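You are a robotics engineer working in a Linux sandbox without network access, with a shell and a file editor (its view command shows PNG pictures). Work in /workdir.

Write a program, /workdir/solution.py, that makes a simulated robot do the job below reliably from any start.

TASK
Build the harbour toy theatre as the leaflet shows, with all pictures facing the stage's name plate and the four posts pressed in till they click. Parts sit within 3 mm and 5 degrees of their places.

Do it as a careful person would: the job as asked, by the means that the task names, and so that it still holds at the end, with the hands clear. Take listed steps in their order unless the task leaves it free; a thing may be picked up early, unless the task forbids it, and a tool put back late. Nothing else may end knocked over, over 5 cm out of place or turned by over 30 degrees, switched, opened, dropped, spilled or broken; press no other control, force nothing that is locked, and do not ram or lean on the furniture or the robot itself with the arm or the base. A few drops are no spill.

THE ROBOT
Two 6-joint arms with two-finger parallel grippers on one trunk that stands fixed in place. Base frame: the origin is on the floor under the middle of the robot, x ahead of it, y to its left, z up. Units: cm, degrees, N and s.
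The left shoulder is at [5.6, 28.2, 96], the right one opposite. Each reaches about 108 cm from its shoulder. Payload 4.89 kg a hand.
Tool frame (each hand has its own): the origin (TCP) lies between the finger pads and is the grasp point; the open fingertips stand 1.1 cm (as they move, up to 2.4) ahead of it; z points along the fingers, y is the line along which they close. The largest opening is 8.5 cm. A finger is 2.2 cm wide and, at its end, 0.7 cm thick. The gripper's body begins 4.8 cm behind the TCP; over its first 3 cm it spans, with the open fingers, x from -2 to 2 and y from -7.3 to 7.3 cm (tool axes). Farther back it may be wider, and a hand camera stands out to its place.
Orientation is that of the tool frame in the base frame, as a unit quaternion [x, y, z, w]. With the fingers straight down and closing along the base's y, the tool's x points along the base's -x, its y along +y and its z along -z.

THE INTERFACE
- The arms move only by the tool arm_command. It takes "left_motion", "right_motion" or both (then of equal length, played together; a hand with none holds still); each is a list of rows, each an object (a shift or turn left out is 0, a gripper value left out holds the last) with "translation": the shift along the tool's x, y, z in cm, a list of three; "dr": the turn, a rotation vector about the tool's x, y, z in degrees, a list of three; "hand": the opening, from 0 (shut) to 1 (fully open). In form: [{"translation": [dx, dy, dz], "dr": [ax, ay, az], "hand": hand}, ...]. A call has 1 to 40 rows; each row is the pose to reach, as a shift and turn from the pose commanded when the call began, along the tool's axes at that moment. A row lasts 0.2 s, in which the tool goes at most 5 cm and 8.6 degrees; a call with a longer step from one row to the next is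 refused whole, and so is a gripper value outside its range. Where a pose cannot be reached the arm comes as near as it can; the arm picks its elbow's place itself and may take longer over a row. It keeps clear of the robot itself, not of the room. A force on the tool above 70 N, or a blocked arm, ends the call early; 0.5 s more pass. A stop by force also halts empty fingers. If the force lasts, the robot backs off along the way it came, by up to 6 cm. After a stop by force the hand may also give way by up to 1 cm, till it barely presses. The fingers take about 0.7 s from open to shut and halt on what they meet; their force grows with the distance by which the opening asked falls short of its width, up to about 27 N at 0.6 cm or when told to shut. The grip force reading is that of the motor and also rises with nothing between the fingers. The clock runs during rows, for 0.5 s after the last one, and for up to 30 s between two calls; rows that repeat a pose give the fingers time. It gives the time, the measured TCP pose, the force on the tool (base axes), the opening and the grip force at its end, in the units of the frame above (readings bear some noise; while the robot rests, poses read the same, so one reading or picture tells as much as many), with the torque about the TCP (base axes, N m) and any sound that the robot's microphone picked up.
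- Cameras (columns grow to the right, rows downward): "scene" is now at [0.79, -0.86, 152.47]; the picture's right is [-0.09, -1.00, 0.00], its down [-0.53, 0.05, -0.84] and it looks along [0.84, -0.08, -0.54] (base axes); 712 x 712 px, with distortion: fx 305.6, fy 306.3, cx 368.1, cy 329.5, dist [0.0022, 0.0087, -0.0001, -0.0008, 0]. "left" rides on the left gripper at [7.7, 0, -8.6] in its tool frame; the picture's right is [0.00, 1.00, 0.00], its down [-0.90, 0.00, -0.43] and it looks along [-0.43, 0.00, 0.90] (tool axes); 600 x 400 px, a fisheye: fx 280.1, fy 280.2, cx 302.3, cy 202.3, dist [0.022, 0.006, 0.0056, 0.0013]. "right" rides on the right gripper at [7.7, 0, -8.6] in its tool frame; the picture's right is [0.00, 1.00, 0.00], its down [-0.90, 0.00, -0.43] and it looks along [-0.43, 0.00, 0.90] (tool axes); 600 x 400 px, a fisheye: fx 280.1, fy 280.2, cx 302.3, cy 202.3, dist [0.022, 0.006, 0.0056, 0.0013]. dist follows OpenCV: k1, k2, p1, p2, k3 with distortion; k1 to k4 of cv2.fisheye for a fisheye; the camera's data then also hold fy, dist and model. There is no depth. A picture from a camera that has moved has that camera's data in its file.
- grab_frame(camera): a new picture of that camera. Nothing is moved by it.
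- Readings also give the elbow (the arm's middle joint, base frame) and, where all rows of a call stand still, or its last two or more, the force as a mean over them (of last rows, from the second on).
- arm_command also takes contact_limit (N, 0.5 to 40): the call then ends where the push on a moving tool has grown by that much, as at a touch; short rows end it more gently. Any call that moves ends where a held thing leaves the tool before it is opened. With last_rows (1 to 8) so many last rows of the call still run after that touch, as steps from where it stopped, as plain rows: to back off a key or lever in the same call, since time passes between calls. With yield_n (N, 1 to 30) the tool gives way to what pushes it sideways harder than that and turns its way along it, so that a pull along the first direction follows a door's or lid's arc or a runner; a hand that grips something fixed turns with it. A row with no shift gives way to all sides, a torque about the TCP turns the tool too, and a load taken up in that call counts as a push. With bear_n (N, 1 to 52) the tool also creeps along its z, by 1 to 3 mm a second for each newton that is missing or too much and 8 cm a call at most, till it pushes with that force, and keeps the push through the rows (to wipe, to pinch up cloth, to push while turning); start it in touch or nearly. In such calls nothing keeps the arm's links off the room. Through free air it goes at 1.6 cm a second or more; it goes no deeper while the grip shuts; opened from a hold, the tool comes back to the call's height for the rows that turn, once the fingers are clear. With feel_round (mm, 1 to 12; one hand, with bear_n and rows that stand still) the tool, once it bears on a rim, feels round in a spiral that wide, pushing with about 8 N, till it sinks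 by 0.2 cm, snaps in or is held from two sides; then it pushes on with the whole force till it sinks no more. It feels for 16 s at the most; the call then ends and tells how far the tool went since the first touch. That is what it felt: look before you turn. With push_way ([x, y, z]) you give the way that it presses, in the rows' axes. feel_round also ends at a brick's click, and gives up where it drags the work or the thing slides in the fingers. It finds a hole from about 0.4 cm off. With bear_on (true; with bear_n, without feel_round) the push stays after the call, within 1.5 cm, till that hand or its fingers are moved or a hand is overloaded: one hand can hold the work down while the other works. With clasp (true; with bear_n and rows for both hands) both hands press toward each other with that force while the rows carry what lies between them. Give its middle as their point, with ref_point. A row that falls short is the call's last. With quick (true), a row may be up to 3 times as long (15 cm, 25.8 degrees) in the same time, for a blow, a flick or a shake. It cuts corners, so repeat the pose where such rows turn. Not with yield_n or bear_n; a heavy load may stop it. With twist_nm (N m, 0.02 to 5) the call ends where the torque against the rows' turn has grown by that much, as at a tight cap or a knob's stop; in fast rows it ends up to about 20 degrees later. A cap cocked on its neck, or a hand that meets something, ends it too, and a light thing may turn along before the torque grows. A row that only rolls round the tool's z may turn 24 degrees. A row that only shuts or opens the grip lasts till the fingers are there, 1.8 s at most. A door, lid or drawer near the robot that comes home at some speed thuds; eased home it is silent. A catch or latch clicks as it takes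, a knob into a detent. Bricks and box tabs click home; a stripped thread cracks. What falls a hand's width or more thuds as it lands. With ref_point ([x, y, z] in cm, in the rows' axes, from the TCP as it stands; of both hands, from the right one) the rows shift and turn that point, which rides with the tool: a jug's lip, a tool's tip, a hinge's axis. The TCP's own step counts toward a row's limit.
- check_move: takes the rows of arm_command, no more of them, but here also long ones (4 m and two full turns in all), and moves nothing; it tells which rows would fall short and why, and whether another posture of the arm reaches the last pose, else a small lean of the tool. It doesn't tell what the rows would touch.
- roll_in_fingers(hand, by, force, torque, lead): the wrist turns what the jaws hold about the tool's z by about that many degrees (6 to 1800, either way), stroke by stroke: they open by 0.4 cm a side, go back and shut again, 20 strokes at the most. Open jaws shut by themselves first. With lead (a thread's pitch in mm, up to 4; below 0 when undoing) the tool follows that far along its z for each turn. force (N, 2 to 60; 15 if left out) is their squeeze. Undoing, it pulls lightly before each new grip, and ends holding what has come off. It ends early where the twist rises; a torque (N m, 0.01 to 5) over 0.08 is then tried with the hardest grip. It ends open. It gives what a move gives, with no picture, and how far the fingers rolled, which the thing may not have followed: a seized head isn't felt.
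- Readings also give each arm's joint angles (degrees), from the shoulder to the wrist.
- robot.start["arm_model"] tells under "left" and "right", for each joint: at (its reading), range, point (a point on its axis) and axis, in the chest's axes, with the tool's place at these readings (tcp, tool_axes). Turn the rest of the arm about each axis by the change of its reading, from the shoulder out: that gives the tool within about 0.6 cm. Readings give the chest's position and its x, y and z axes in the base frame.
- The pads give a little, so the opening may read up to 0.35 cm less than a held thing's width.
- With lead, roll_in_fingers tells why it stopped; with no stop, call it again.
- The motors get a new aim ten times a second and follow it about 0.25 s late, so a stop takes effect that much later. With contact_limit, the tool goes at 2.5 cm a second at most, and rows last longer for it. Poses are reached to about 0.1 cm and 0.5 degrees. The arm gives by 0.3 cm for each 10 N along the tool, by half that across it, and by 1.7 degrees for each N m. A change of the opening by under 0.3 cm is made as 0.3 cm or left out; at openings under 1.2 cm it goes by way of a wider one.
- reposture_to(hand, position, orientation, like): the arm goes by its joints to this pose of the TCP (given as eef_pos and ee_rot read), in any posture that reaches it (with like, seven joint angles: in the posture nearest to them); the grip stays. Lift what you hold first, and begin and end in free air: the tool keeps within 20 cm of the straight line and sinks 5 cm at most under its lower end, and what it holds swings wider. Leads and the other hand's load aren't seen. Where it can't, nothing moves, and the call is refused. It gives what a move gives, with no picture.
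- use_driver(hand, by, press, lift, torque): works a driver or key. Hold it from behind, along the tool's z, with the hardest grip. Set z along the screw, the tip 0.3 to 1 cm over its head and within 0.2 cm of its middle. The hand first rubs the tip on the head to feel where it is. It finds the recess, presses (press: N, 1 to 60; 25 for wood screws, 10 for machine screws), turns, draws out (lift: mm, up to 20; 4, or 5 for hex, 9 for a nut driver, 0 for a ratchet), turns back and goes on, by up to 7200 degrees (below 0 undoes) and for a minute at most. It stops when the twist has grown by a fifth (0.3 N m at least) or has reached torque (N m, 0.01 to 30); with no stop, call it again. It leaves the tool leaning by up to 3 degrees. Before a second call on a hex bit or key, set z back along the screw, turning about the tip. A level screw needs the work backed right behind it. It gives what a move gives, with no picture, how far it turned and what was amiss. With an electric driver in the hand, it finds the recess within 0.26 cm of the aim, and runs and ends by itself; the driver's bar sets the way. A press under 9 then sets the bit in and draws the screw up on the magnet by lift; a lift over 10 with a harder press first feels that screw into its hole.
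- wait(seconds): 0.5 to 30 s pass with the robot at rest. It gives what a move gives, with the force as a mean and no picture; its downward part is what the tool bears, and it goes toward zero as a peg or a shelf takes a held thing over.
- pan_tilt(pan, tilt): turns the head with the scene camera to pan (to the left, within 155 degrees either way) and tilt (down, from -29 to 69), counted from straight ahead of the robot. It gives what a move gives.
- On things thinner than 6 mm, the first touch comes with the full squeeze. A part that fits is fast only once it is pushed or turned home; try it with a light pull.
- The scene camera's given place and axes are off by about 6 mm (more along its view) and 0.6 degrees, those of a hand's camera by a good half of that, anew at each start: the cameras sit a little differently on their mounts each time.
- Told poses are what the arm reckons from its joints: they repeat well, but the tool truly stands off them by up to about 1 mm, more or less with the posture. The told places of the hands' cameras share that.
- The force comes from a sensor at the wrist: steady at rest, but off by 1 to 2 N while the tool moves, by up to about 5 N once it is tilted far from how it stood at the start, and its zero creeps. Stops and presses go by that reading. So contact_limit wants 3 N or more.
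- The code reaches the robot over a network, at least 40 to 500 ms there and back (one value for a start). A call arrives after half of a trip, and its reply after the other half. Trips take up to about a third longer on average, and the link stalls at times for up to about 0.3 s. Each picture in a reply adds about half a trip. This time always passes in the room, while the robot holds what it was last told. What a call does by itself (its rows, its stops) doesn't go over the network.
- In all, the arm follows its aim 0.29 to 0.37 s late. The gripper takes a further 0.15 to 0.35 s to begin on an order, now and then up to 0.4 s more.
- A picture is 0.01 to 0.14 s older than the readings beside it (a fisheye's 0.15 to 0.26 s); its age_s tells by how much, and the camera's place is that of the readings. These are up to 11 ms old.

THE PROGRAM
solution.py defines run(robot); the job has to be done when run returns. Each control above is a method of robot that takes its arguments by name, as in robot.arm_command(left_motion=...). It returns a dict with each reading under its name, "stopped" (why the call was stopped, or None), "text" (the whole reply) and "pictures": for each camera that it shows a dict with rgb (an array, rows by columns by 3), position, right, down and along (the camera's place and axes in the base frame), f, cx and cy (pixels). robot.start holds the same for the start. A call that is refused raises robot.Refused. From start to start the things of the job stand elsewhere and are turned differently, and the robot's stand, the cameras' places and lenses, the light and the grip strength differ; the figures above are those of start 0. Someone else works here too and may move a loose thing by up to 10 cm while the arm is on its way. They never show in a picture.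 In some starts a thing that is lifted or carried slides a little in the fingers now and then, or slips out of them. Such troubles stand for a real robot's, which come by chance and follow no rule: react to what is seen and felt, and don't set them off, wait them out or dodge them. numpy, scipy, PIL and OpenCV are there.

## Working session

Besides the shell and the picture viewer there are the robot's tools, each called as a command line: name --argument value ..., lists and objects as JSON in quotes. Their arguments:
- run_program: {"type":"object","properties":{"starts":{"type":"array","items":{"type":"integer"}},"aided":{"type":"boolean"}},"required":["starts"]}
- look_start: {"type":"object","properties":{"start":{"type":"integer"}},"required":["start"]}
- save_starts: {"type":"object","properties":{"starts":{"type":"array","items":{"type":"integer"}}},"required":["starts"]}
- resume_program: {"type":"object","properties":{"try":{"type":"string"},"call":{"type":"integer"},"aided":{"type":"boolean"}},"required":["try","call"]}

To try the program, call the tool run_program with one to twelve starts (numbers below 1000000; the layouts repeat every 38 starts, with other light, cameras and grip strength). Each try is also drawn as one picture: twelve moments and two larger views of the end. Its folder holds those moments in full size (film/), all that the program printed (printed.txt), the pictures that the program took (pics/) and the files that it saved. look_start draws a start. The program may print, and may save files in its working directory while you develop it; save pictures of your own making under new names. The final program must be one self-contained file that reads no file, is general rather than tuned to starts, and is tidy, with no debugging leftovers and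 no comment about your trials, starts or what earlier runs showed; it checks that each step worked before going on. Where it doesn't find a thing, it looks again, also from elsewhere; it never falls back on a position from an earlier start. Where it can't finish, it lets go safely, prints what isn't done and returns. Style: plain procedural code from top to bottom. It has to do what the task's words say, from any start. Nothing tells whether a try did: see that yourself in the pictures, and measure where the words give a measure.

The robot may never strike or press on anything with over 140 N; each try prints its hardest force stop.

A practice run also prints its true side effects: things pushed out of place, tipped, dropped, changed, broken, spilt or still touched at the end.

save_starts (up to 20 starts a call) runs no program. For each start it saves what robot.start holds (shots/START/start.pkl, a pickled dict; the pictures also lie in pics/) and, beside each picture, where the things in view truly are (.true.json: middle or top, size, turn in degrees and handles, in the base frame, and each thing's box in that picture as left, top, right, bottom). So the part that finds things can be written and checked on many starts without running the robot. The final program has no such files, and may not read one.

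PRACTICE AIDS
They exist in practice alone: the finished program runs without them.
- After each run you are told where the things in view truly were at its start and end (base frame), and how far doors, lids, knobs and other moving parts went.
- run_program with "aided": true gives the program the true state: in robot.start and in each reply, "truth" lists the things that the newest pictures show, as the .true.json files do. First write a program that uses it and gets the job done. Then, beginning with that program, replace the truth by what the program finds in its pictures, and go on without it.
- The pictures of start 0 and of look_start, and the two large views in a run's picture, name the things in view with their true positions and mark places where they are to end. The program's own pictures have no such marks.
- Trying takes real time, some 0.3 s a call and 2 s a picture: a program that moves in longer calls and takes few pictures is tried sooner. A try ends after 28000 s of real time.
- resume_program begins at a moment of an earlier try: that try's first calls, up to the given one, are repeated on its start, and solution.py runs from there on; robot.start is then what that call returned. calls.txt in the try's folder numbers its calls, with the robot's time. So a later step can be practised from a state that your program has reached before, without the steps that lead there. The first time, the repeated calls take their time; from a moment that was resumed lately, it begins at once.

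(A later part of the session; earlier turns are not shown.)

```bash
cd /workdir && cat src/a_shapes.py src/b_vision.py
```

```text
"""Builds the harbour toy theatre: six flats, four posts, two rails and two beams, in the leaflet's order.

Every thing is a small model of coloured faces that is matched to the pictures. Poses are 4 x 4 matrices in the
base frame; lengths are in cm and angles in degrees.
"""
import itertools

import cv2
import numpy as np
from scipy.spatial import KDTree
from scipy.spatial.transform import Rotation

TABLE_Z = 74.0
STAGE_HEIGHT = 2.0
SLOT_PITCH, SLOT_DEPTH = 2.1, 1.2
HOLE_X, HOLE_Y = 10.5, 5.8
PEG_LENGTH, POST_BODY, POST_LENGTH = 1.2, 15.0, 18.5
BAR_HEIGHT = 0.9
CAMERA_IN_TOOL = np.array([7.7, 0.0, -8.6])

GREY, NAVY = (100, 105, 100), (42, 50, 75)
WOOD, PINE, OAK = (225, 190, 110), (205, 165, 100), (165, 118, 62)
DARK, RIM, BACK, WHITE = (22, 18, 16), (105, 70, 45), (150, 115, 75), (190, 178, 150)
RED, GOLD, YELLOW, ROOF = (165, 32, 28), (205, 150, 45), (185, 145, 20), (120, 28, 18)
HIDDEN = (np.nan,) * 3


# ---------------------------------------------------------------- poses

def pose(x=0.0, y=0.0, z=0.0, yaw=0.0, pitch=0.0, roll=0.0):
    matrix = np.eye(4)
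    matrix[:3, :3] = Rotation.from_euler("ZYX", [yaw, pitch, roll], degrees=True).as_matrix()
    matrix[:3, 3] = x, y, z
    return matrix


def offsets(steps):
    """Poses from rows of a shift and a rotation vector."""
    steps = np.asarray(steps, float)
    matrix = np.zeros(steps.shape[:-1] + (4, 4))
    matrix[..., :3, :3] = Rotation.from_rotvec(steps[..., 3:], degrees=True).as_matrix()
    matrix[..., :3, 3] = steps[..., :3]
    matrix[..., 3, 3] = 1
    return matrix


def between(first, second):
    """The shift and rotation vector, in the first pose's axes, that lead to the second."""
    matrix = np.linalg.solve(first, second)
    return np.r_[matrix[:3, 3], Rotation.from_matrix(matrix[:3, :3]).as_rotvec(degrees=True)]


def carried(matrix, points):
    return np.asarray(points, float) @ matrix[:3, :3].T + matrix[:3, 3]


def best_of(candidates):
    """The candidate with the highest merit; each is a tuple that begins with its merit."""
    return max(candidates, key=lambda candidate: candidate[0])


def unit(vectors):
    return vectors / np.maximum(np.linalg.norm(vectors, axis=-1, keepdims=True), 1e-12)


def wrapped(angle, middle=0.0, period=360.0):
    return (angle - middle + period / 2) % period - period / 2 + middle


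def bearing(vector):
    return np.degrees(np.arctan2(vector[1], vector[0]))


def level(angle):
    return np.array([np.cos(np.radians(angle)), np.sin(np.radians(angle)), 0.0])


# ---------------------------------------------------------------- shapes

LYING, STANDING, SIDEWAYS = pose(), pose(roll=90), pose(yaw=90, roll=90)
FLIPS = np.array([pose(), pose(yaw=180), pose(pitch=180), pose(roll=180)])


def rectangle(left, right, low, high):
    return [(left, low), (right, low), (right, high), (left, high)]


def disc(x, y, radius, corners=12):
    return [np.array([x, y]) + radius * level(360 * (i + 0.5) / corners)[:2] for i in range(corners)]


def paint(outline, height, colour, plane=LYING):
    """One face from an anticlockwise outline, as a list of (corners, colour)."""
    return [(carried(plane, [(a, b, height) for a, b in outline]), colour)]


def prism(outline, low, high, colour, plane=LYING, top=None, bottom=None):
    lower, upper = (carried(plane, [(a, b, c) for a, b in outline]) for c in (low, high))
    sides = [(np.array([lower[i - 1], lower[i], upper[i], upper[i - 1]]), colour) for i in range(len(outline))]
    return sides + [(upper, top or colour), (lower[::-1], bottom or colour)]


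def inside(outline, u, v):
    (u0, v0), (u1, v1) = outline.T[:, :, None], np.roll(outline, 1, 0).T[:, :, None]
    return (((v0 > v) != (v1 > v)) & (u < u0 + (v - v0) * (u1 - u0) / (v1 - v0 + 1e-12))).sum(0) % 2 == 1


def skin_of(face, spacing):
    """Rows of points spread over a face, each with its outward normal times its area, and its colour."""
    basis, height, outline, colour = face
    counts = np.ceil(np.ptp(outline, axis=0) / spacing).clip(1).astype(int)
    cell = np.ptp(outline, axis=0) / counts
    grid = outline.min(0) + (np.indices(counts).reshape(2, -1).T + 0.5) * cell
    points = grid[inside(outline, *grid.T)] @ basis[:2] + height * basis[2]
    return np.c_[points, np.tile(np.r_[basis[2] * cell.prod(), colour], (len(points), 1))]


def shape(faces, spacing=0.6):
    """Prepares faces for ray casting, and samples them and their edges."""
    prepared, edges = [], {}
    for corners, colour in faces:
        following = np.roll(corners, -1, 0)
        normal = unit(np.cross(corners, following).sum(0))
        first = unit(corners[1] - corners[0])
        basis = np.array([first, np.cross(normal, first), normal])
        prepared.append((basis, corners[0] @ normal, corners @ basis[:2].T, colour))
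        edges.update({frozenset((tuple(a.round(3)), tuple(b.round(3)))): (a, b) for a, b in zip(corners, following)})
    points, spans = [], []
    for a, b in edges.values():
        count = int(np.ceil(np.linalg.norm(b - a) / spacing))
        points += [a + (b - a) * (i + 0.5) / count for i in range(count)]
        spans += [(b - a) / count] * count
    skin = np.concatenate([skin_of(face, spacing) for face in prepared])
    return {"faces": prepared, "points": np.array(points), "spans": np.array(spans), "skin": skin,
            "colours": np.unique(skin[:, 6:], axis=0)}


def flat_faces(skyline, colour, patches=()):
    """A flat with its origin in the middle of its lower edge and its picture toward -y."""
    faces = prism([(-8.5, 0), (8.5, 0)] + list(skyline)[::-1], -0.2, 0.2, RIM, STANDING, colour, BACK)
    for layer, (outline, tint) in enumerate(patches):
        faces += paint(outline, 0.201 + layer * 1e-4, tint, STANDING)
    return faces


def wavy(mean, swing, crest, period, slope=0.0):
    return [(x, mean + slope * x + swing * np.cos(2 * np.pi * (x - crest) / period)) for x in np.linspace(-8.5, 8.5, 25)]


def lines_below(skyline, drops, colour):
    """Painted lines that follow a skyline."""
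    return [([(x, z - drop - 0.12) for x, z in skyline] + [(x, z - drop + 0.12) for x, z in skyline[::-1]], colour)
            for drop in drops]


def wave_faces(skyline, colour, drops, foam):
    return flat_faces(skyline, colour, lines_below(skyline, drops, foam))


def boat_faces():
    hull = [(-5.8, 2.8), (0.6, 2.8), (1.9, 5.6), (-7.0, 5.6)]
    jib, mainsail = [(-6.3, 6.05), (-2.85, 6.05), (-2.85, 10.6)], [(-2.45, 6.05), (1.5, 6.05), (-2.45, 11.5)]
    faces = flat_faces([(-8.5, 3.2), (8.5, 3.2)], (25, 85, 115))
    for outline, colour in ((hull, RED), (jib, WHITE), (mainsail, RED), (rectangle(-2.85, -2.45, 5.6, 11.8), NAVY)):
        faces += prism(outline, -0.2, 0.202, RIM, STANDING, colour, BACK)
    return faces


def houses_faces():
    skyline, patches = [(-8.5, 6.6), (-1.9, 6.6)], []
    for left, eaves, colour in ((-1.9, 7.4, YELLOW), (0.7, 8.8, WHITE), (3.3, 8.0, (180, 100, 12)), (5.9, 9.4, YELLOW)):
        roof = [(left, eaves), (left + 1.3, eaves + 1.3), (left + 2.6, eaves)]
        skyline += roof
        patches += [(rectangle(left, left + 2.6, 1.0, eaves), colour), (roof[::-1], ROOF)]
    return flat_faces(skyline, (165, 125, 55), patches)


def lighthouse_faces():
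    def storey(low, high):
        below, above = (1.1 - (h - 9.0) * 0.095 for h in (low, high))
        return [(-5.7 - below, low), (-5.7 + below, low), (-5.7 + above, high), (-5.7 - above, high)]

    faces = wave_faces(wavy(8.8, 1.2, -5.0, 20.4), (45, 100, 30), [0.9], (80, 125, 42))
    faces += prism(storey(9.0, 13.2), -0.2, 0.202, RIM, STANDING, WHITE, BACK)
    faces += prism([(-6.5, 13.2), (-4.9, 13.2), (-5.7, 14.3)], -0.2, 0.202, RIM, STANDING, RED, BACK)
    for low in (9.84, 11.52):
        faces += paint(storey(low, low + 0.84), 0.203, RED, STANDING)
    return faces


def stage_faces():
    """The stage with its origin in the middle of its top and its name plate toward -y."""
    faces = prism(rectangle(-12.5, 12.5, -7.5, 7.5), -STAGE_HEIGHT, 0, NAVY)
    faces += prism(rectangle(-8.6, 8.6, -7.501, 7.501), -SLOT_DEPTH, 0.001, WOOD)
    for slot in range(6):
        y = (slot - 2.5) * SLOT_PITCH
        faces += paint(rectangle(-8.6, 8.6, y - 0.22, y + 0.22), 0.002, DARK)
    for x, y in itertools.product((-HOLE_X, HOLE_X), (-HOLE_Y, HOLE_Y)):
        faces += paint(disc(x, y, 0.52), 0.002, (12, 14, 20))
    return faces


def holder_faces():
    faces = prism(rectangle(-9.7, 9.7, -10.2, 10.2), 0, 0.6, BACK, top=OAK)
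    for left, right in ((-9.7, -8.7), (-6, 6), (8.7, 9.7)):
        faces += prism(rectangle(left, right, -10.2, 10.2), 0.6, 1.85, RIM, top=PINE)
    for y in 3.5 * (np.arange(6) - 2.5):
        faces += paint(rectangle(-6, 6, y - 0.22, y + 0.22), 1.851, (70, 45, 20))
    return faces


def tray_faces():
    faces = prism(rectangle(-14.7, 14.7, -13.6, 13.6), 0, 0.4, OAK)
    for side in (-1, 1):
        faces += prism(rectangle(side * 14.5 - 0.2, side * 14.5 + 0.2, -13.6, 13.6), 0.4, 1.6, OAK)
        faces += prism(rectangle(-14.7, 14.7, side * 13.4 - 0.2, side * 13.4 + 0.2), 0.4, 1.6, OAK)
    return faces + prism(rectangle(-11, 11, -11.4, -8.4), 0.4, 1.6, OAK, top=WOOD)


def post_faces():
    """A post with its origin at its lower tip."""
    shoulder = PEG_LENGTH + POST_BODY
    faces = prism(disc(0, 0, 0.5), 0.1, PEG_LENGTH, WOOD) + prism(disc(0, 0, 0.33), shoulder, POST_LENGTH - 0.1, WOOD)
    faces += prism(disc(0, 0, 0.81), PEG_LENGTH, shoulder, RED)
    for low in (1.95, 15.0):
        faces += prism(disc(0, 0, 0.83), low, low + 0.45, GOLD)
    return faces


def bar_faces(length, hole, colour):
    """A rail or beam with its origin in the middle of its underside."""
    faces = prism(rectangle(-length / 2, length / 2, -1, 1), 0, BAR_HEIGHT, colour)
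    for x in (-hole, hole):
        faces += prism(disc(x, 0, 0.41), -0.001, BAR_HEIGHT + 0.001, DARK)[-2:]
    return faces


def sunburst_faces():
    crest = [(8.25 * x, BAR_HEIGHT + 3.6 * y) for x, y, _ in map(level, np.linspace(0, 180, 17))]
    return bar_faces(25, HOLE_X, RED) + prism(crest, 0.45, 0.85, RIM, STANDING, (185, 95, 28), BACK)


def fingertips(width):
    """How far the fingertips stand ahead of the TCP at an opening."""
    return 2.45 - 1.35 * (width / 8.5) ** 2


def gripper_faces(width):
    """The gripper's outline with its camera, a little oversize."""
    tip, half = fingertips(width), width / 2
    faces = prism(rectangle(-1.7, 1.7, -4, 4), -7, -4.7, HIDDEN) + prism(rectangle(-3.9, 3.9, -4, 4), -16, -6.5, HIDDEN)
    faces += prism(rectangle(6, 10, -2.2, 2.2), -12.5, -8.2, HIDDEN)
    links = [(half - 0.1, tip - 3.4), (1.0, -5.0), (7.3, -5.0), (half + 3.4, tip - 4.7), (half + 1.6, tip - 3.4)]
    for plane in (SIDEWAYS, pose(yaw=180) @ SIDEWAYS):
        faces += prism(rectangle(half, half + 0.9, tip - 3.8, tip + 0.15), -1.2, 1.2, HIDDEN, plane)
        faces += prism(links, -1.7, 1.7, HIDDEN, plane)
    return faces


# ---------------------------------------------------------------- vision

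scene = []
lenses = {name: np.zeros(10) for name in ("scene", "left", "right")}


def add_thing(name, faces, where, on=None, **more):
    thing = {"name": name, **shape(faces), "pose": where, "on": on, **more}
    scene.append(thing)
    return thing


def load_of(thing):
    return [other for other in scene if other["on"] is thing]


def put(thing, where):
    """Notes a thing's new pose; what rides on it goes along."""
    for other in load_of(thing):
        put(other, where @ np.linalg.solve(thing["pose"], other["pose"]))
    thing["pose"] = where


def surface(thing):
    """Points all over a thing, in its own axes."""
    return np.r_[thing["points"], thing["skin"][:, :3]]


def middle_of(thing):
    """The middle of a thing's surface, in its own axes."""
    return np.average(thing["skin"][:, :3], 0, np.linalg.norm(thing["skin"][:, 3:6], axis=1))


def heights(things):
    return np.concatenate([carried(thing["pose"], thing["points"])[:, 2] for thing in things])


def distance_moved(thing, first, second):
    """The longest way that a point of a thing goes between two poses."""
    return np.linalg.norm(carried(first, thing["points"]) - carried(second, thing["points"]), axis=1).max()


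def make_view(name, picture, grippers):
    told = np.eye(4)
    told[:3, :3] = Rotation.from_matrix(np.array([picture[k] for k in ("right", "down", "along")]).T).as_matrix()
    told[:3, 3] = picture["position"]
    return {"name": name, "told": told, "drift": np.zeros(6), "picture": picture, "grippers": grippers,
            "image": picture["rgb"].astype(np.float32)}


def camera_of(view):
    """The camera's pose, focal lengths, centre and radial terms, with the calibration applied."""
    picture, lens = view["picture"], lenses[view["name"]]
    terms = np.array(picture["dist"], float)[:4 if picture["model"] == "fisheye" else 2]
    terms[0] += lens[9] / 100
    return (view["told"] @ offsets(lens[:6] + view["drift"]), np.array([picture["f"], picture["fy"]]) * (1 + lens[6] / 100),
            np.array([picture["cx"], picture["cy"]]) + lens[7:9], np.r_[terms[::-1], 1])


def project(view, points):
    frame, focal, centre, terms = camera_of(view)
    local = (points - frame[:3, 3]) @ frame[:3, :3]
    aside = np.hypot(local[..., 0], local[..., 1]) + 1e-9
    if view["picture"]["model"] == "fisheye":
        radius = np.arctan2(aside, local[..., 2])
    else:
        radius = aside / np.maximum(local[..., 2], aside / 10)
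    return local[..., :2] * (radius * np.polyval(terms, radius ** 2) / aside)[..., None] * focal + centre


def rays(view, pixels):
    frame, focal, centre, terms = camera_of(view)
    plain = (pixels - centre) / focal
    radius = bent = np.linalg.norm(plain, axis=1)
    for _ in range(8):
        radius = bent / np.polyval(terms, radius ** 2)
    angle = radius if view["picture"]["model"] == "fisheye" else np.arctan(radius)
    return frame[:3, 3], np.c_[unit(plain) * np.sin(angle)[:, None], np.cos(angle)] @ frame[:3, :3].T


def in_picture(view, pixels, margin=6):
    size = np.array(view["image"].shape[1::-1])
    inside = ((pixels > margin) & (pixels < size - margin)).all(-1)
    return inside & (np.linalg.norm(pixels - size / 2, axis=-1) < size[0] / 2 - margin)


def cast(view, pixels):
    """The distance and colour that the model of the scene shows at these pixels."""
    eye, directions = rays(view, pixels)
    distance = (eye[2] - TABLE_Z) / np.maximum(-directions[:, 2], 0.01)
    colours = np.tile(np.array(GREY, float), (len(pixels), 1))
    for thing in view.get("only", scene) + view["grippers"]:
        origin = (eye - thing["pose"][:3, 3]) @ thing["pose"][:3, :3]
        local = directions @ thing["pose"][:3, :3]
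        box = np.array([thing["points"].min(0) - 0.3, thing["points"].max(0) + 0.3])
        bounds = (box - origin)[:, None] / (local + 1e-12)
        index = np.flatnonzero(bounds.min(0).max(1).clip(0) < bounds.max(0).min(1))
        local = local[index].T
        for basis, height, outline, colour in thing["faces"] if len(index) else ():
< truncated lines 359-402 >
...des(view, pixels[keep], normals[keep], 1.3)[1]
    if view.get("relit") and len(keep):
        colours = relit(colours, sample(view["image"], pixels[keep] + np.multiply.outer((-2, 2), normals[keep])))
    steps = colours[1] - colours[0]
    strong = np.linalg.norm(steps, axis=1) > 30
    keep, frame = keep[strong], group[0]["pose"]
    return (carried(np.linalg.inv(frame), points[keep]), spans[keep] @ frame[:3, :3], steps[strong],
            np.minimum(lengths[keep] / 4, 1))


def sample(image, pixels):
    pixels = pixels.astype(np.float32)
    return cv2.remap(image, pixels[..., 0], pixels[..., 1], cv2.INTER_CUBIC, borderMode=cv2.BORDER_REPLICATE)


def match_edges(view, pixels, normals, steps, reach):
    """How far along its normal each expected colour step lies in the picture, and how clearly it shows (0 to 1)."""
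    shifts = np.arange(-reach - 2, reach + 2.01, 0.5)
    lines = pixels[:, None] + shifts[:, None] * normals[:, None]
    profile = sum(sample(view["image"], lines + k * normals[:, None, ::-1] * (1, -1)) for k in (-1, 0, 1)) / 3
    change = profile[:, 2:] - profile[:, :-2]
    change = (change[:, :-2] + 2 * change[:, 1:-1] + change[:, 2:]) / 4
    slope = np.einsum("nsc,nc->ns", change, unit(steps))
    before, middle, after, shifts = slope[:, :-2], slope[:, 1:-1], slope[:, 2:], shifts[3:-3]
    clear = np.clip(middle / (0.25 * np.linalg.norm(steps, axis=1))[:, None], 0, 1.5)
    clear *= (middle >= before) & (middle > after)
    clear *= (middle / (np.linalg.norm(change[:, 1:-1], axis=2) + 1e-6)) ** 2
    best = np.arange(len(pixels)), (clear * np.exp(-(shifts / reach) ** 2)).argmax(1)
    fine = 0.25 * (before[best] - after[best]) / np.minimum(before[best] - 2 * middle[best] + after[best], -1e-6)
    return shifts[best[1]] + fine.clip(-0.5, 0.5), np.clip(2 * clear[best] - 0.3, 0, 1)


def edge_equations(view, frame, edges, reach):
    """Misses in pixels, their weights, and their slopes by the thing's pose, the camera's pose and the lens."""
    local, spans, steps, weights = edges
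    points = carried(frame, local)
    pixels, normals, _ = edge_normals(view, points, spans @ frame[:3, :3].T)
    misses, clear = match_edges(view, pixels, normals, steps, reach)
    slope = np.stack([((project(view, points + 1e-3 * axis) - pixels) * normals).sum(1) / 1e-3 for axis in np.eye(3)], 1)

    def by_pose(matrix):
        return np.c_[slope @ matrix[:3, :3], np.radians(np.cross(points - matrix[:3, 3], slope)) @ matrix[:3, :3]]

    camera, focal, centre, _ = camera_of(view)
    outward = ((pixels - centre) * normals).sum(1) / 100
    by_lens = np.c_[outward, normals, outward * (((pixels - centre) / focal) ** 2).sum(1)]
    return misses, weights * clear, by_pose(frame), -by_pose(camera), by_lens


def align(views, groups, spreads, drifts=None, lens_spread=0.0, reaches=(6, 4, 2.5, 2)):
    """Moves each group till its edges lie on those in the views, and tells for each what share of them does.

    The spreads say how far each group's pose, each view's pose and the first camera's calibration may be off.
    """
    spread = np.r_[np.ravel(spreads), np.ravel(drifts or [np.zeros(6)] * len(views)), lens_spread * np.ones(10)]
    total, first_view = np.zeros(len(spread)), 6 * len(groups)
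    for turn, reach in enumerate(reaches):
        if turn % 2 == 0:
            edges = [[visible_edges(view, group) for group in groups] for view in views]
        blocks, found, expected = [(np.zeros((1, len(spread))), [0], [0])], np.zeros(len(groups)), np.zeros(len(groups))
        for (v, view), (g, group) in itertools.product(enumerate(views), enumerate(groups)):
            if len(edges[v][g][0]):
                misses, weights, by_thing, by_camera, by_lens = edge_equations(view, group[0]["pose"], edges[v][g], reach)
                slopes = np.zeros((len(misses), len(spread)))
                slopes[:, 6 * g:][:, :6], slopes[:, first_view + 6 * v:][:, :6] = by_thing, by_camera
                slopes[:, -10:] = np.c_[by_camera, by_lens]
                blocks.append((slopes * spread, misses, weights))
                found[g] += weights[np.abs(misses) < 1.0].sum()
                expected[g] += edges[v][g][3].sum()
        slopes, misses, weights = (np.concatenate(column) for column in zip(*blocks))
        step = np.zeros(len(spread))
        for tolerance in reach * np.geomspace(0.7, 0.25, 8):
            weighted = slopes.T * weights / (1 + ((misses - slopes @ step) / tolerance) ** 2)
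            step = np.linalg.solve(weighted @ slopes + np.eye(len(spread)), weighted @ misses - total)
        total += step
        step = step * spread
        for g, group in enumerate(groups):
            put(group[0], group[0]["pose"] @ offsets(step[6 * g:][:6]))
        for v, view in enumerate(views):
            view["drift"] = view["drift"] + step[first_view + 6 * v:][:6]
        lenses[views[0]["name"]] += step[-10:]
    return found / (expected + 10)


def tones(colours):
    """Colours as brightness and two hues, on a scale on which exposure and colour cast only add a constant."""
    mix = np.array([[0.25, 0.25, 0.25], [0.8, -0.8, 0.0], [0.4, 0.4, -0.8]], np.float32)
    return np.log(np.maximum(colours, 0) + 20) @ mix.T


def colour_dots(view, group, gap):
    """Points on both sides of a group's edges, gap cm from them, in its first thing's axes, with their tones."""
    frame = group[0]["pose"]
    local, spans, _, weights = visible_edges(view, group)
    chosen = np.flatnonzero(np.diff(np.floor(np.r_[0, np.cumsum(weights)] * 120 / max(weights.sum(), 1))))
    points = carried(frame, local[chosen])
    pixels, normals, _ = edge_normals(view, points, spans[chosen] @ frame[:3, :3].T)
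    camera, focal = camera_of(view)[:2]
    away = np.linalg.norm(points - camera[:3, 3], axis=1)
    pixels = np.concatenate([pixels + (side * gap * focal[0] / away)[:, None] * normals for side in (-1, -0.4, 0.4, 1)])
    (eye, directions), (distance, colours), away = rays(view, pixels), cast(view, pixels), np.tile(away, 4)
    dots = eye + directions * np.where(np.abs(distance - away) < 4, distance, away)[:, None]
    known = np.isfinite(colours[:, 0])
    return carried(np.linalg.inv(frame), dots[known]), tones(colours[known])


def likeness(view, image, dots, expected, poses):
    """The correlation between the dots' tones and the picture's, for each of many poses."""
    scores = []
    for some in np.array_split(poses, len(poses) // 1000 + 1):
        pixels = project(view, dots @ some[:, :3, :3].transpose(0, 2, 1) + some[:, None, :3, 3])
        seen = sample(image, pixels)
        seen = (seen - seen.mean(1, keepdims=True)) * in_picture(view, pixels)[..., None]
        scores.append(unit(seen.reshape(len(some), -1)) @ unit((expected - expected.mean(0)).ravel()))
    return np.concatenate(scores)


def search(views, group, span, step):
    """Puts a group where, within a span around its pose, it looks most like the views, and tells how alike they are."""
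    start, span = group[0]["pose"], np.array(span, float)
    size = np.linalg.norm(group[0]["points"].std(0))
    steps = np.r_[[step] * 3, [np.degrees(step / size / 1.5)] * 3] * (span > 0)
    counts = np.ceil(span / np.maximum(steps, 1e-9)).astype(int)
    grid = np.array(list(itertools.product(*(range(-n, n + 1) for n in counts)))) * steps
    around = np.array(list(itertools.product(*((-1, 0, 1) if n else (0,) for n in counts))))
    templates = [(view, *colour_dots(view, group, max(1.2 * step, 0.5))) for view in views]
    templates = [template for template in templates if len(template[1]) > 20]
    if not templates:
        return 0.0
    for _ in range(4):
        scores = 0
        for view, dots, expected in templates:
            camera, focal = camera_of(view)[:2]
            blur = 0.3 * steps[:3].max() * focal[0] / np.linalg.norm(start[:3, 3] - camera[:3, 3])
            image = cv2.GaussianBlur(tones(view["image"]), (0, 0), max(blur, 0.6))
            scores = scores + likeness(view, image, dots, expected, start @ offsets(grid)) / len(templates)
        best = grid[np.argsort(-scores)[:12]]
        steps = steps / 2
        grid = np.unique((best[:, None] + around * steps).reshape(-1, 6).round(6), axis=0)
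    put(group[0], start @ offsets(best[0]))
    return scores.max()


def resemblance(views, group):
    return search(views, group, np.zeros(6), 0.4)


def without(view, part):
    """The view, to be compared with the scene as it would be without that part."""
    return {**view, "only": [thing for thing in scene if thing is not part]}


def presence(views, part):
    """How much more the views look like the scene with the part than like the scene without it (about 0 to 1)."""
    points = carried(part["pose"], surface(part))
    points, gains = points + np.random.default_rng(0).normal(0, 0.4, points.shape), []
    for view in views:
        pixels = project(view, points)
        colours = [sample(view["image"], pixels[None])[0], cast(view, pixels)[1], cast(without(view, part), pixels)[1]]
        usable = in_picture(view, pixels) & np.isfinite(colours[2][:, 0])
        if usable.any():
            seen, present, absent = (unit((tone - tone.mean(0)).ravel()) for tone in tones(np.array(colours)[:, usable]))
            gains.append(seen @ (present - absent))
    return sum(gains) / len(views)


def changes(before, after, part):
    """Half-size maps of how likely each of a part's colours has come to a pixel, and of the known scene's distance."""
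    images = [cv2.GaussianBlur(view["image"], (0, 0), 1.0) for view in (before, after)]
    pixels = np.indices(np.array(images[1].shape[:2]) // 2)[::-1].transpose(1, 2, 0) * 2 + 0.5
    flat = pixels.reshape(-1, 2)
    (eye, directions), (distance, colours) = rays(after, flat), cast(after, flat)
    vacated = cast({**after, "grippers": after["grippers"] + [{**part, "pose": part["origin"]}]}, flat)[0] < distance
    vacated, around = vacated.reshape(pixels.shape[:2]), np.ones((3, 3), np.uint8)
    points = (eye + distance[:, None] * directions).reshape(*pixels.shape[:2], 3)
    table = ((colours == GREY).all(1).reshape(vacated.shape) & (np.abs(points[..., :2] - (75, 0)) < (25, 50)).all(2))
    old, new = sample(images[0], project(before, points)), sample(images[1], pixels)
    old, new = (tones(image * GREY / np.median(image[table], axis=0)) for image in (old, new))
    change = (new - np.clip(new, (old + cv2.erode(old, around)) / 2, (old + cv2.dilate(old, around)) / 2)) / (0.06, 0.03, 0.03)
    change[..., 0] = np.maximum(change[..., 0], -change[..., 0] / 4)
    changed = 1 - np.exp(-(change ** 2).sum(2) / 2)
    changed = np.select([vacated, cv2.dilate(np.uint8(vacated), around) > 0], [0.85 - 0.35 * changed, 0.3 + 0.3 * changed], changed)
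    maps = []
    for colour in part["colours"]:
        misfits = [(((new - tones(colour * gain)) / (0.2, 0.1, 0.1)) ** 2).sum(2) for gain in np.geomspace(0.3, 3, 9)]
        maps.append(2 * changed - 1.6 + 0.6 * np.exp(-np.min(misfits, axis=0) / 4))
    usable = in_picture(after, flat) & np.isfinite(colours[:, 0])
    return {"view": after, "maps": np.array(maps), "distance": (distance * usable).reshape(changed.shape)}


def change_at(change, points):
    """Where points fall in the maps of a change, whether they are in sight, and the way to the camera."""
    column, row = (project(change["view"], points) / 2 + 0.25).astype(int).T
    place = row.T.clip(0, change["distance"].shape[0] - 1), column.T.clip(0, change["distance"].shape[1] - 1)
    way = camera_of(change["view"])[0][:3, 3] - points
    away = np.linalg.norm(way, axis=-1)
    return place, away < change["distance"][place] + 0.5, way / away[..., None]


def overlap(pair, part, poses, every=1):
    """How well the part covers what has changed, for each of many poses."""
    areas = np.linalg.norm(part["skin"][:, 3:6], axis=1)
    skin = part["skin"][np.searchsorted(np.cumsum(areas), (np.arange(0, 300, every) + 0.5) * areas.sum() / 300)]
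    tint = (skin[:, None, 6:] == part["colours"]).all(2).argmax(1)
    turns = poses[:, :3, :3].transpose(0, 2, 1)
    points, normals = skin[:, :3] @ turns + poses[:, None, :3, 3], unit(skin[:, 3:6]) @ turns
    total = -0.5 * (TABLE_Z - 0.2 - points[..., 2].min(1)).clip(0)
    for change in pair:
        place, in_sight, way = change_at(change, points)
        total = total + (change["maps"][(tint, *place)] * in_sight * (normals * way).sum(2).clip(0)).mean(1)
    return total


def likely_poses(pair, part, ruled_out=()):
    """Poses in which a part best covers what has changed, the best first, away from the places that are ruled out."""
    random, middle = np.random.default_rng(0), pose(*-middle_of(part))
    spots = carried(middle, part["skin"][:, :3])

    def scores(poses, every):
        return overlap(pair, part, poses @ middle, every)

    def climb(poses, sizes):
        for size in sizes:
            steps = random.normal(size=(len(poses) * 40, 6)) * (random.random((len(poses) * 40, 6)) < 0.5)
            steps[::40] = 0
            tried = np.repeat(poses, 40, 0) @ offsets(steps * size * (1, 1, 1, 9, 9, 9))
            rated = scores(tried, 3 if size > 0.5 else 1).reshape(-1, 40)
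            poses = tried[rated.argmax(1) + 40 * np.arange(len(poses))]
        return poses, rated.max(1)

    def distinct(poses, rated, count, gap):
        order, kept = np.argsort(-rated), []
        marks = (spots[::len(spots) // 12] @ poses[:, :3, :3].transpose(0, 2, 1) + poses[:, None, :3, 3])[order]
        while len(kept) < count and len(order):
            kept.append(poses[order[0]])
            far = np.linalg.norm(marks - marks[0], axis=2).mean(1) > gap
            order, marks = order[far], marks[far]
        return np.array(kept)

    anchors = np.c_[random.uniform((44, -55), (105, 45), (600000, 2)), TABLE_Z + 0.3 + 22 * random.random(600000) ** 3]
    support = 0
    for change in pair:
        place, in_sight, _ = change_at(change, anchors)
        support = support + cv2.GaussianBlur(change["maps"].max(0), (0, 0), 0.8)[place] * in_sight
    for place in ruled_out:
        support = support - 2 * (np.linalg.norm((anchors - place)[:, :2], axis=1) < 16)
    anchors = anchors[random.choice(np.argsort(-support)[:600], 24000)]
    poses = offsets(np.c_[anchors, np.zeros((len(anchors), 2)), random.uniform(0, 360, len(anchors))])
    resting = Rotation.create_group("O")[random.integers(24, size=len(poses) // 2)]
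    poses[:, :3, :3] = poses[:, :3, :3] @ np.r_[resting.as_matrix(), Rotation.random(len(poses) // 2, random).as_matrix()]
    poses[:, :3, 3] -= np.einsum("nij,nj->ni", poses[:, :3, :3], random.choice(spots, len(poses)))
    rated = np.concatenate([scores(some, 3) for some in np.array_split(poses, 12)])
    poses = distinct(*climb(distinct(poses, rated, 48, 3.0), np.geomspace(2.5, 0.55, 14)), 6, 3.0)
    poses, rated = climb((poses[:, None] @ FLIPS).reshape(-1, 4, 4), np.geomspace(1.5, 0.1, 20))
    return distinct(poses, rated, 8, 0.8) @ middle
```

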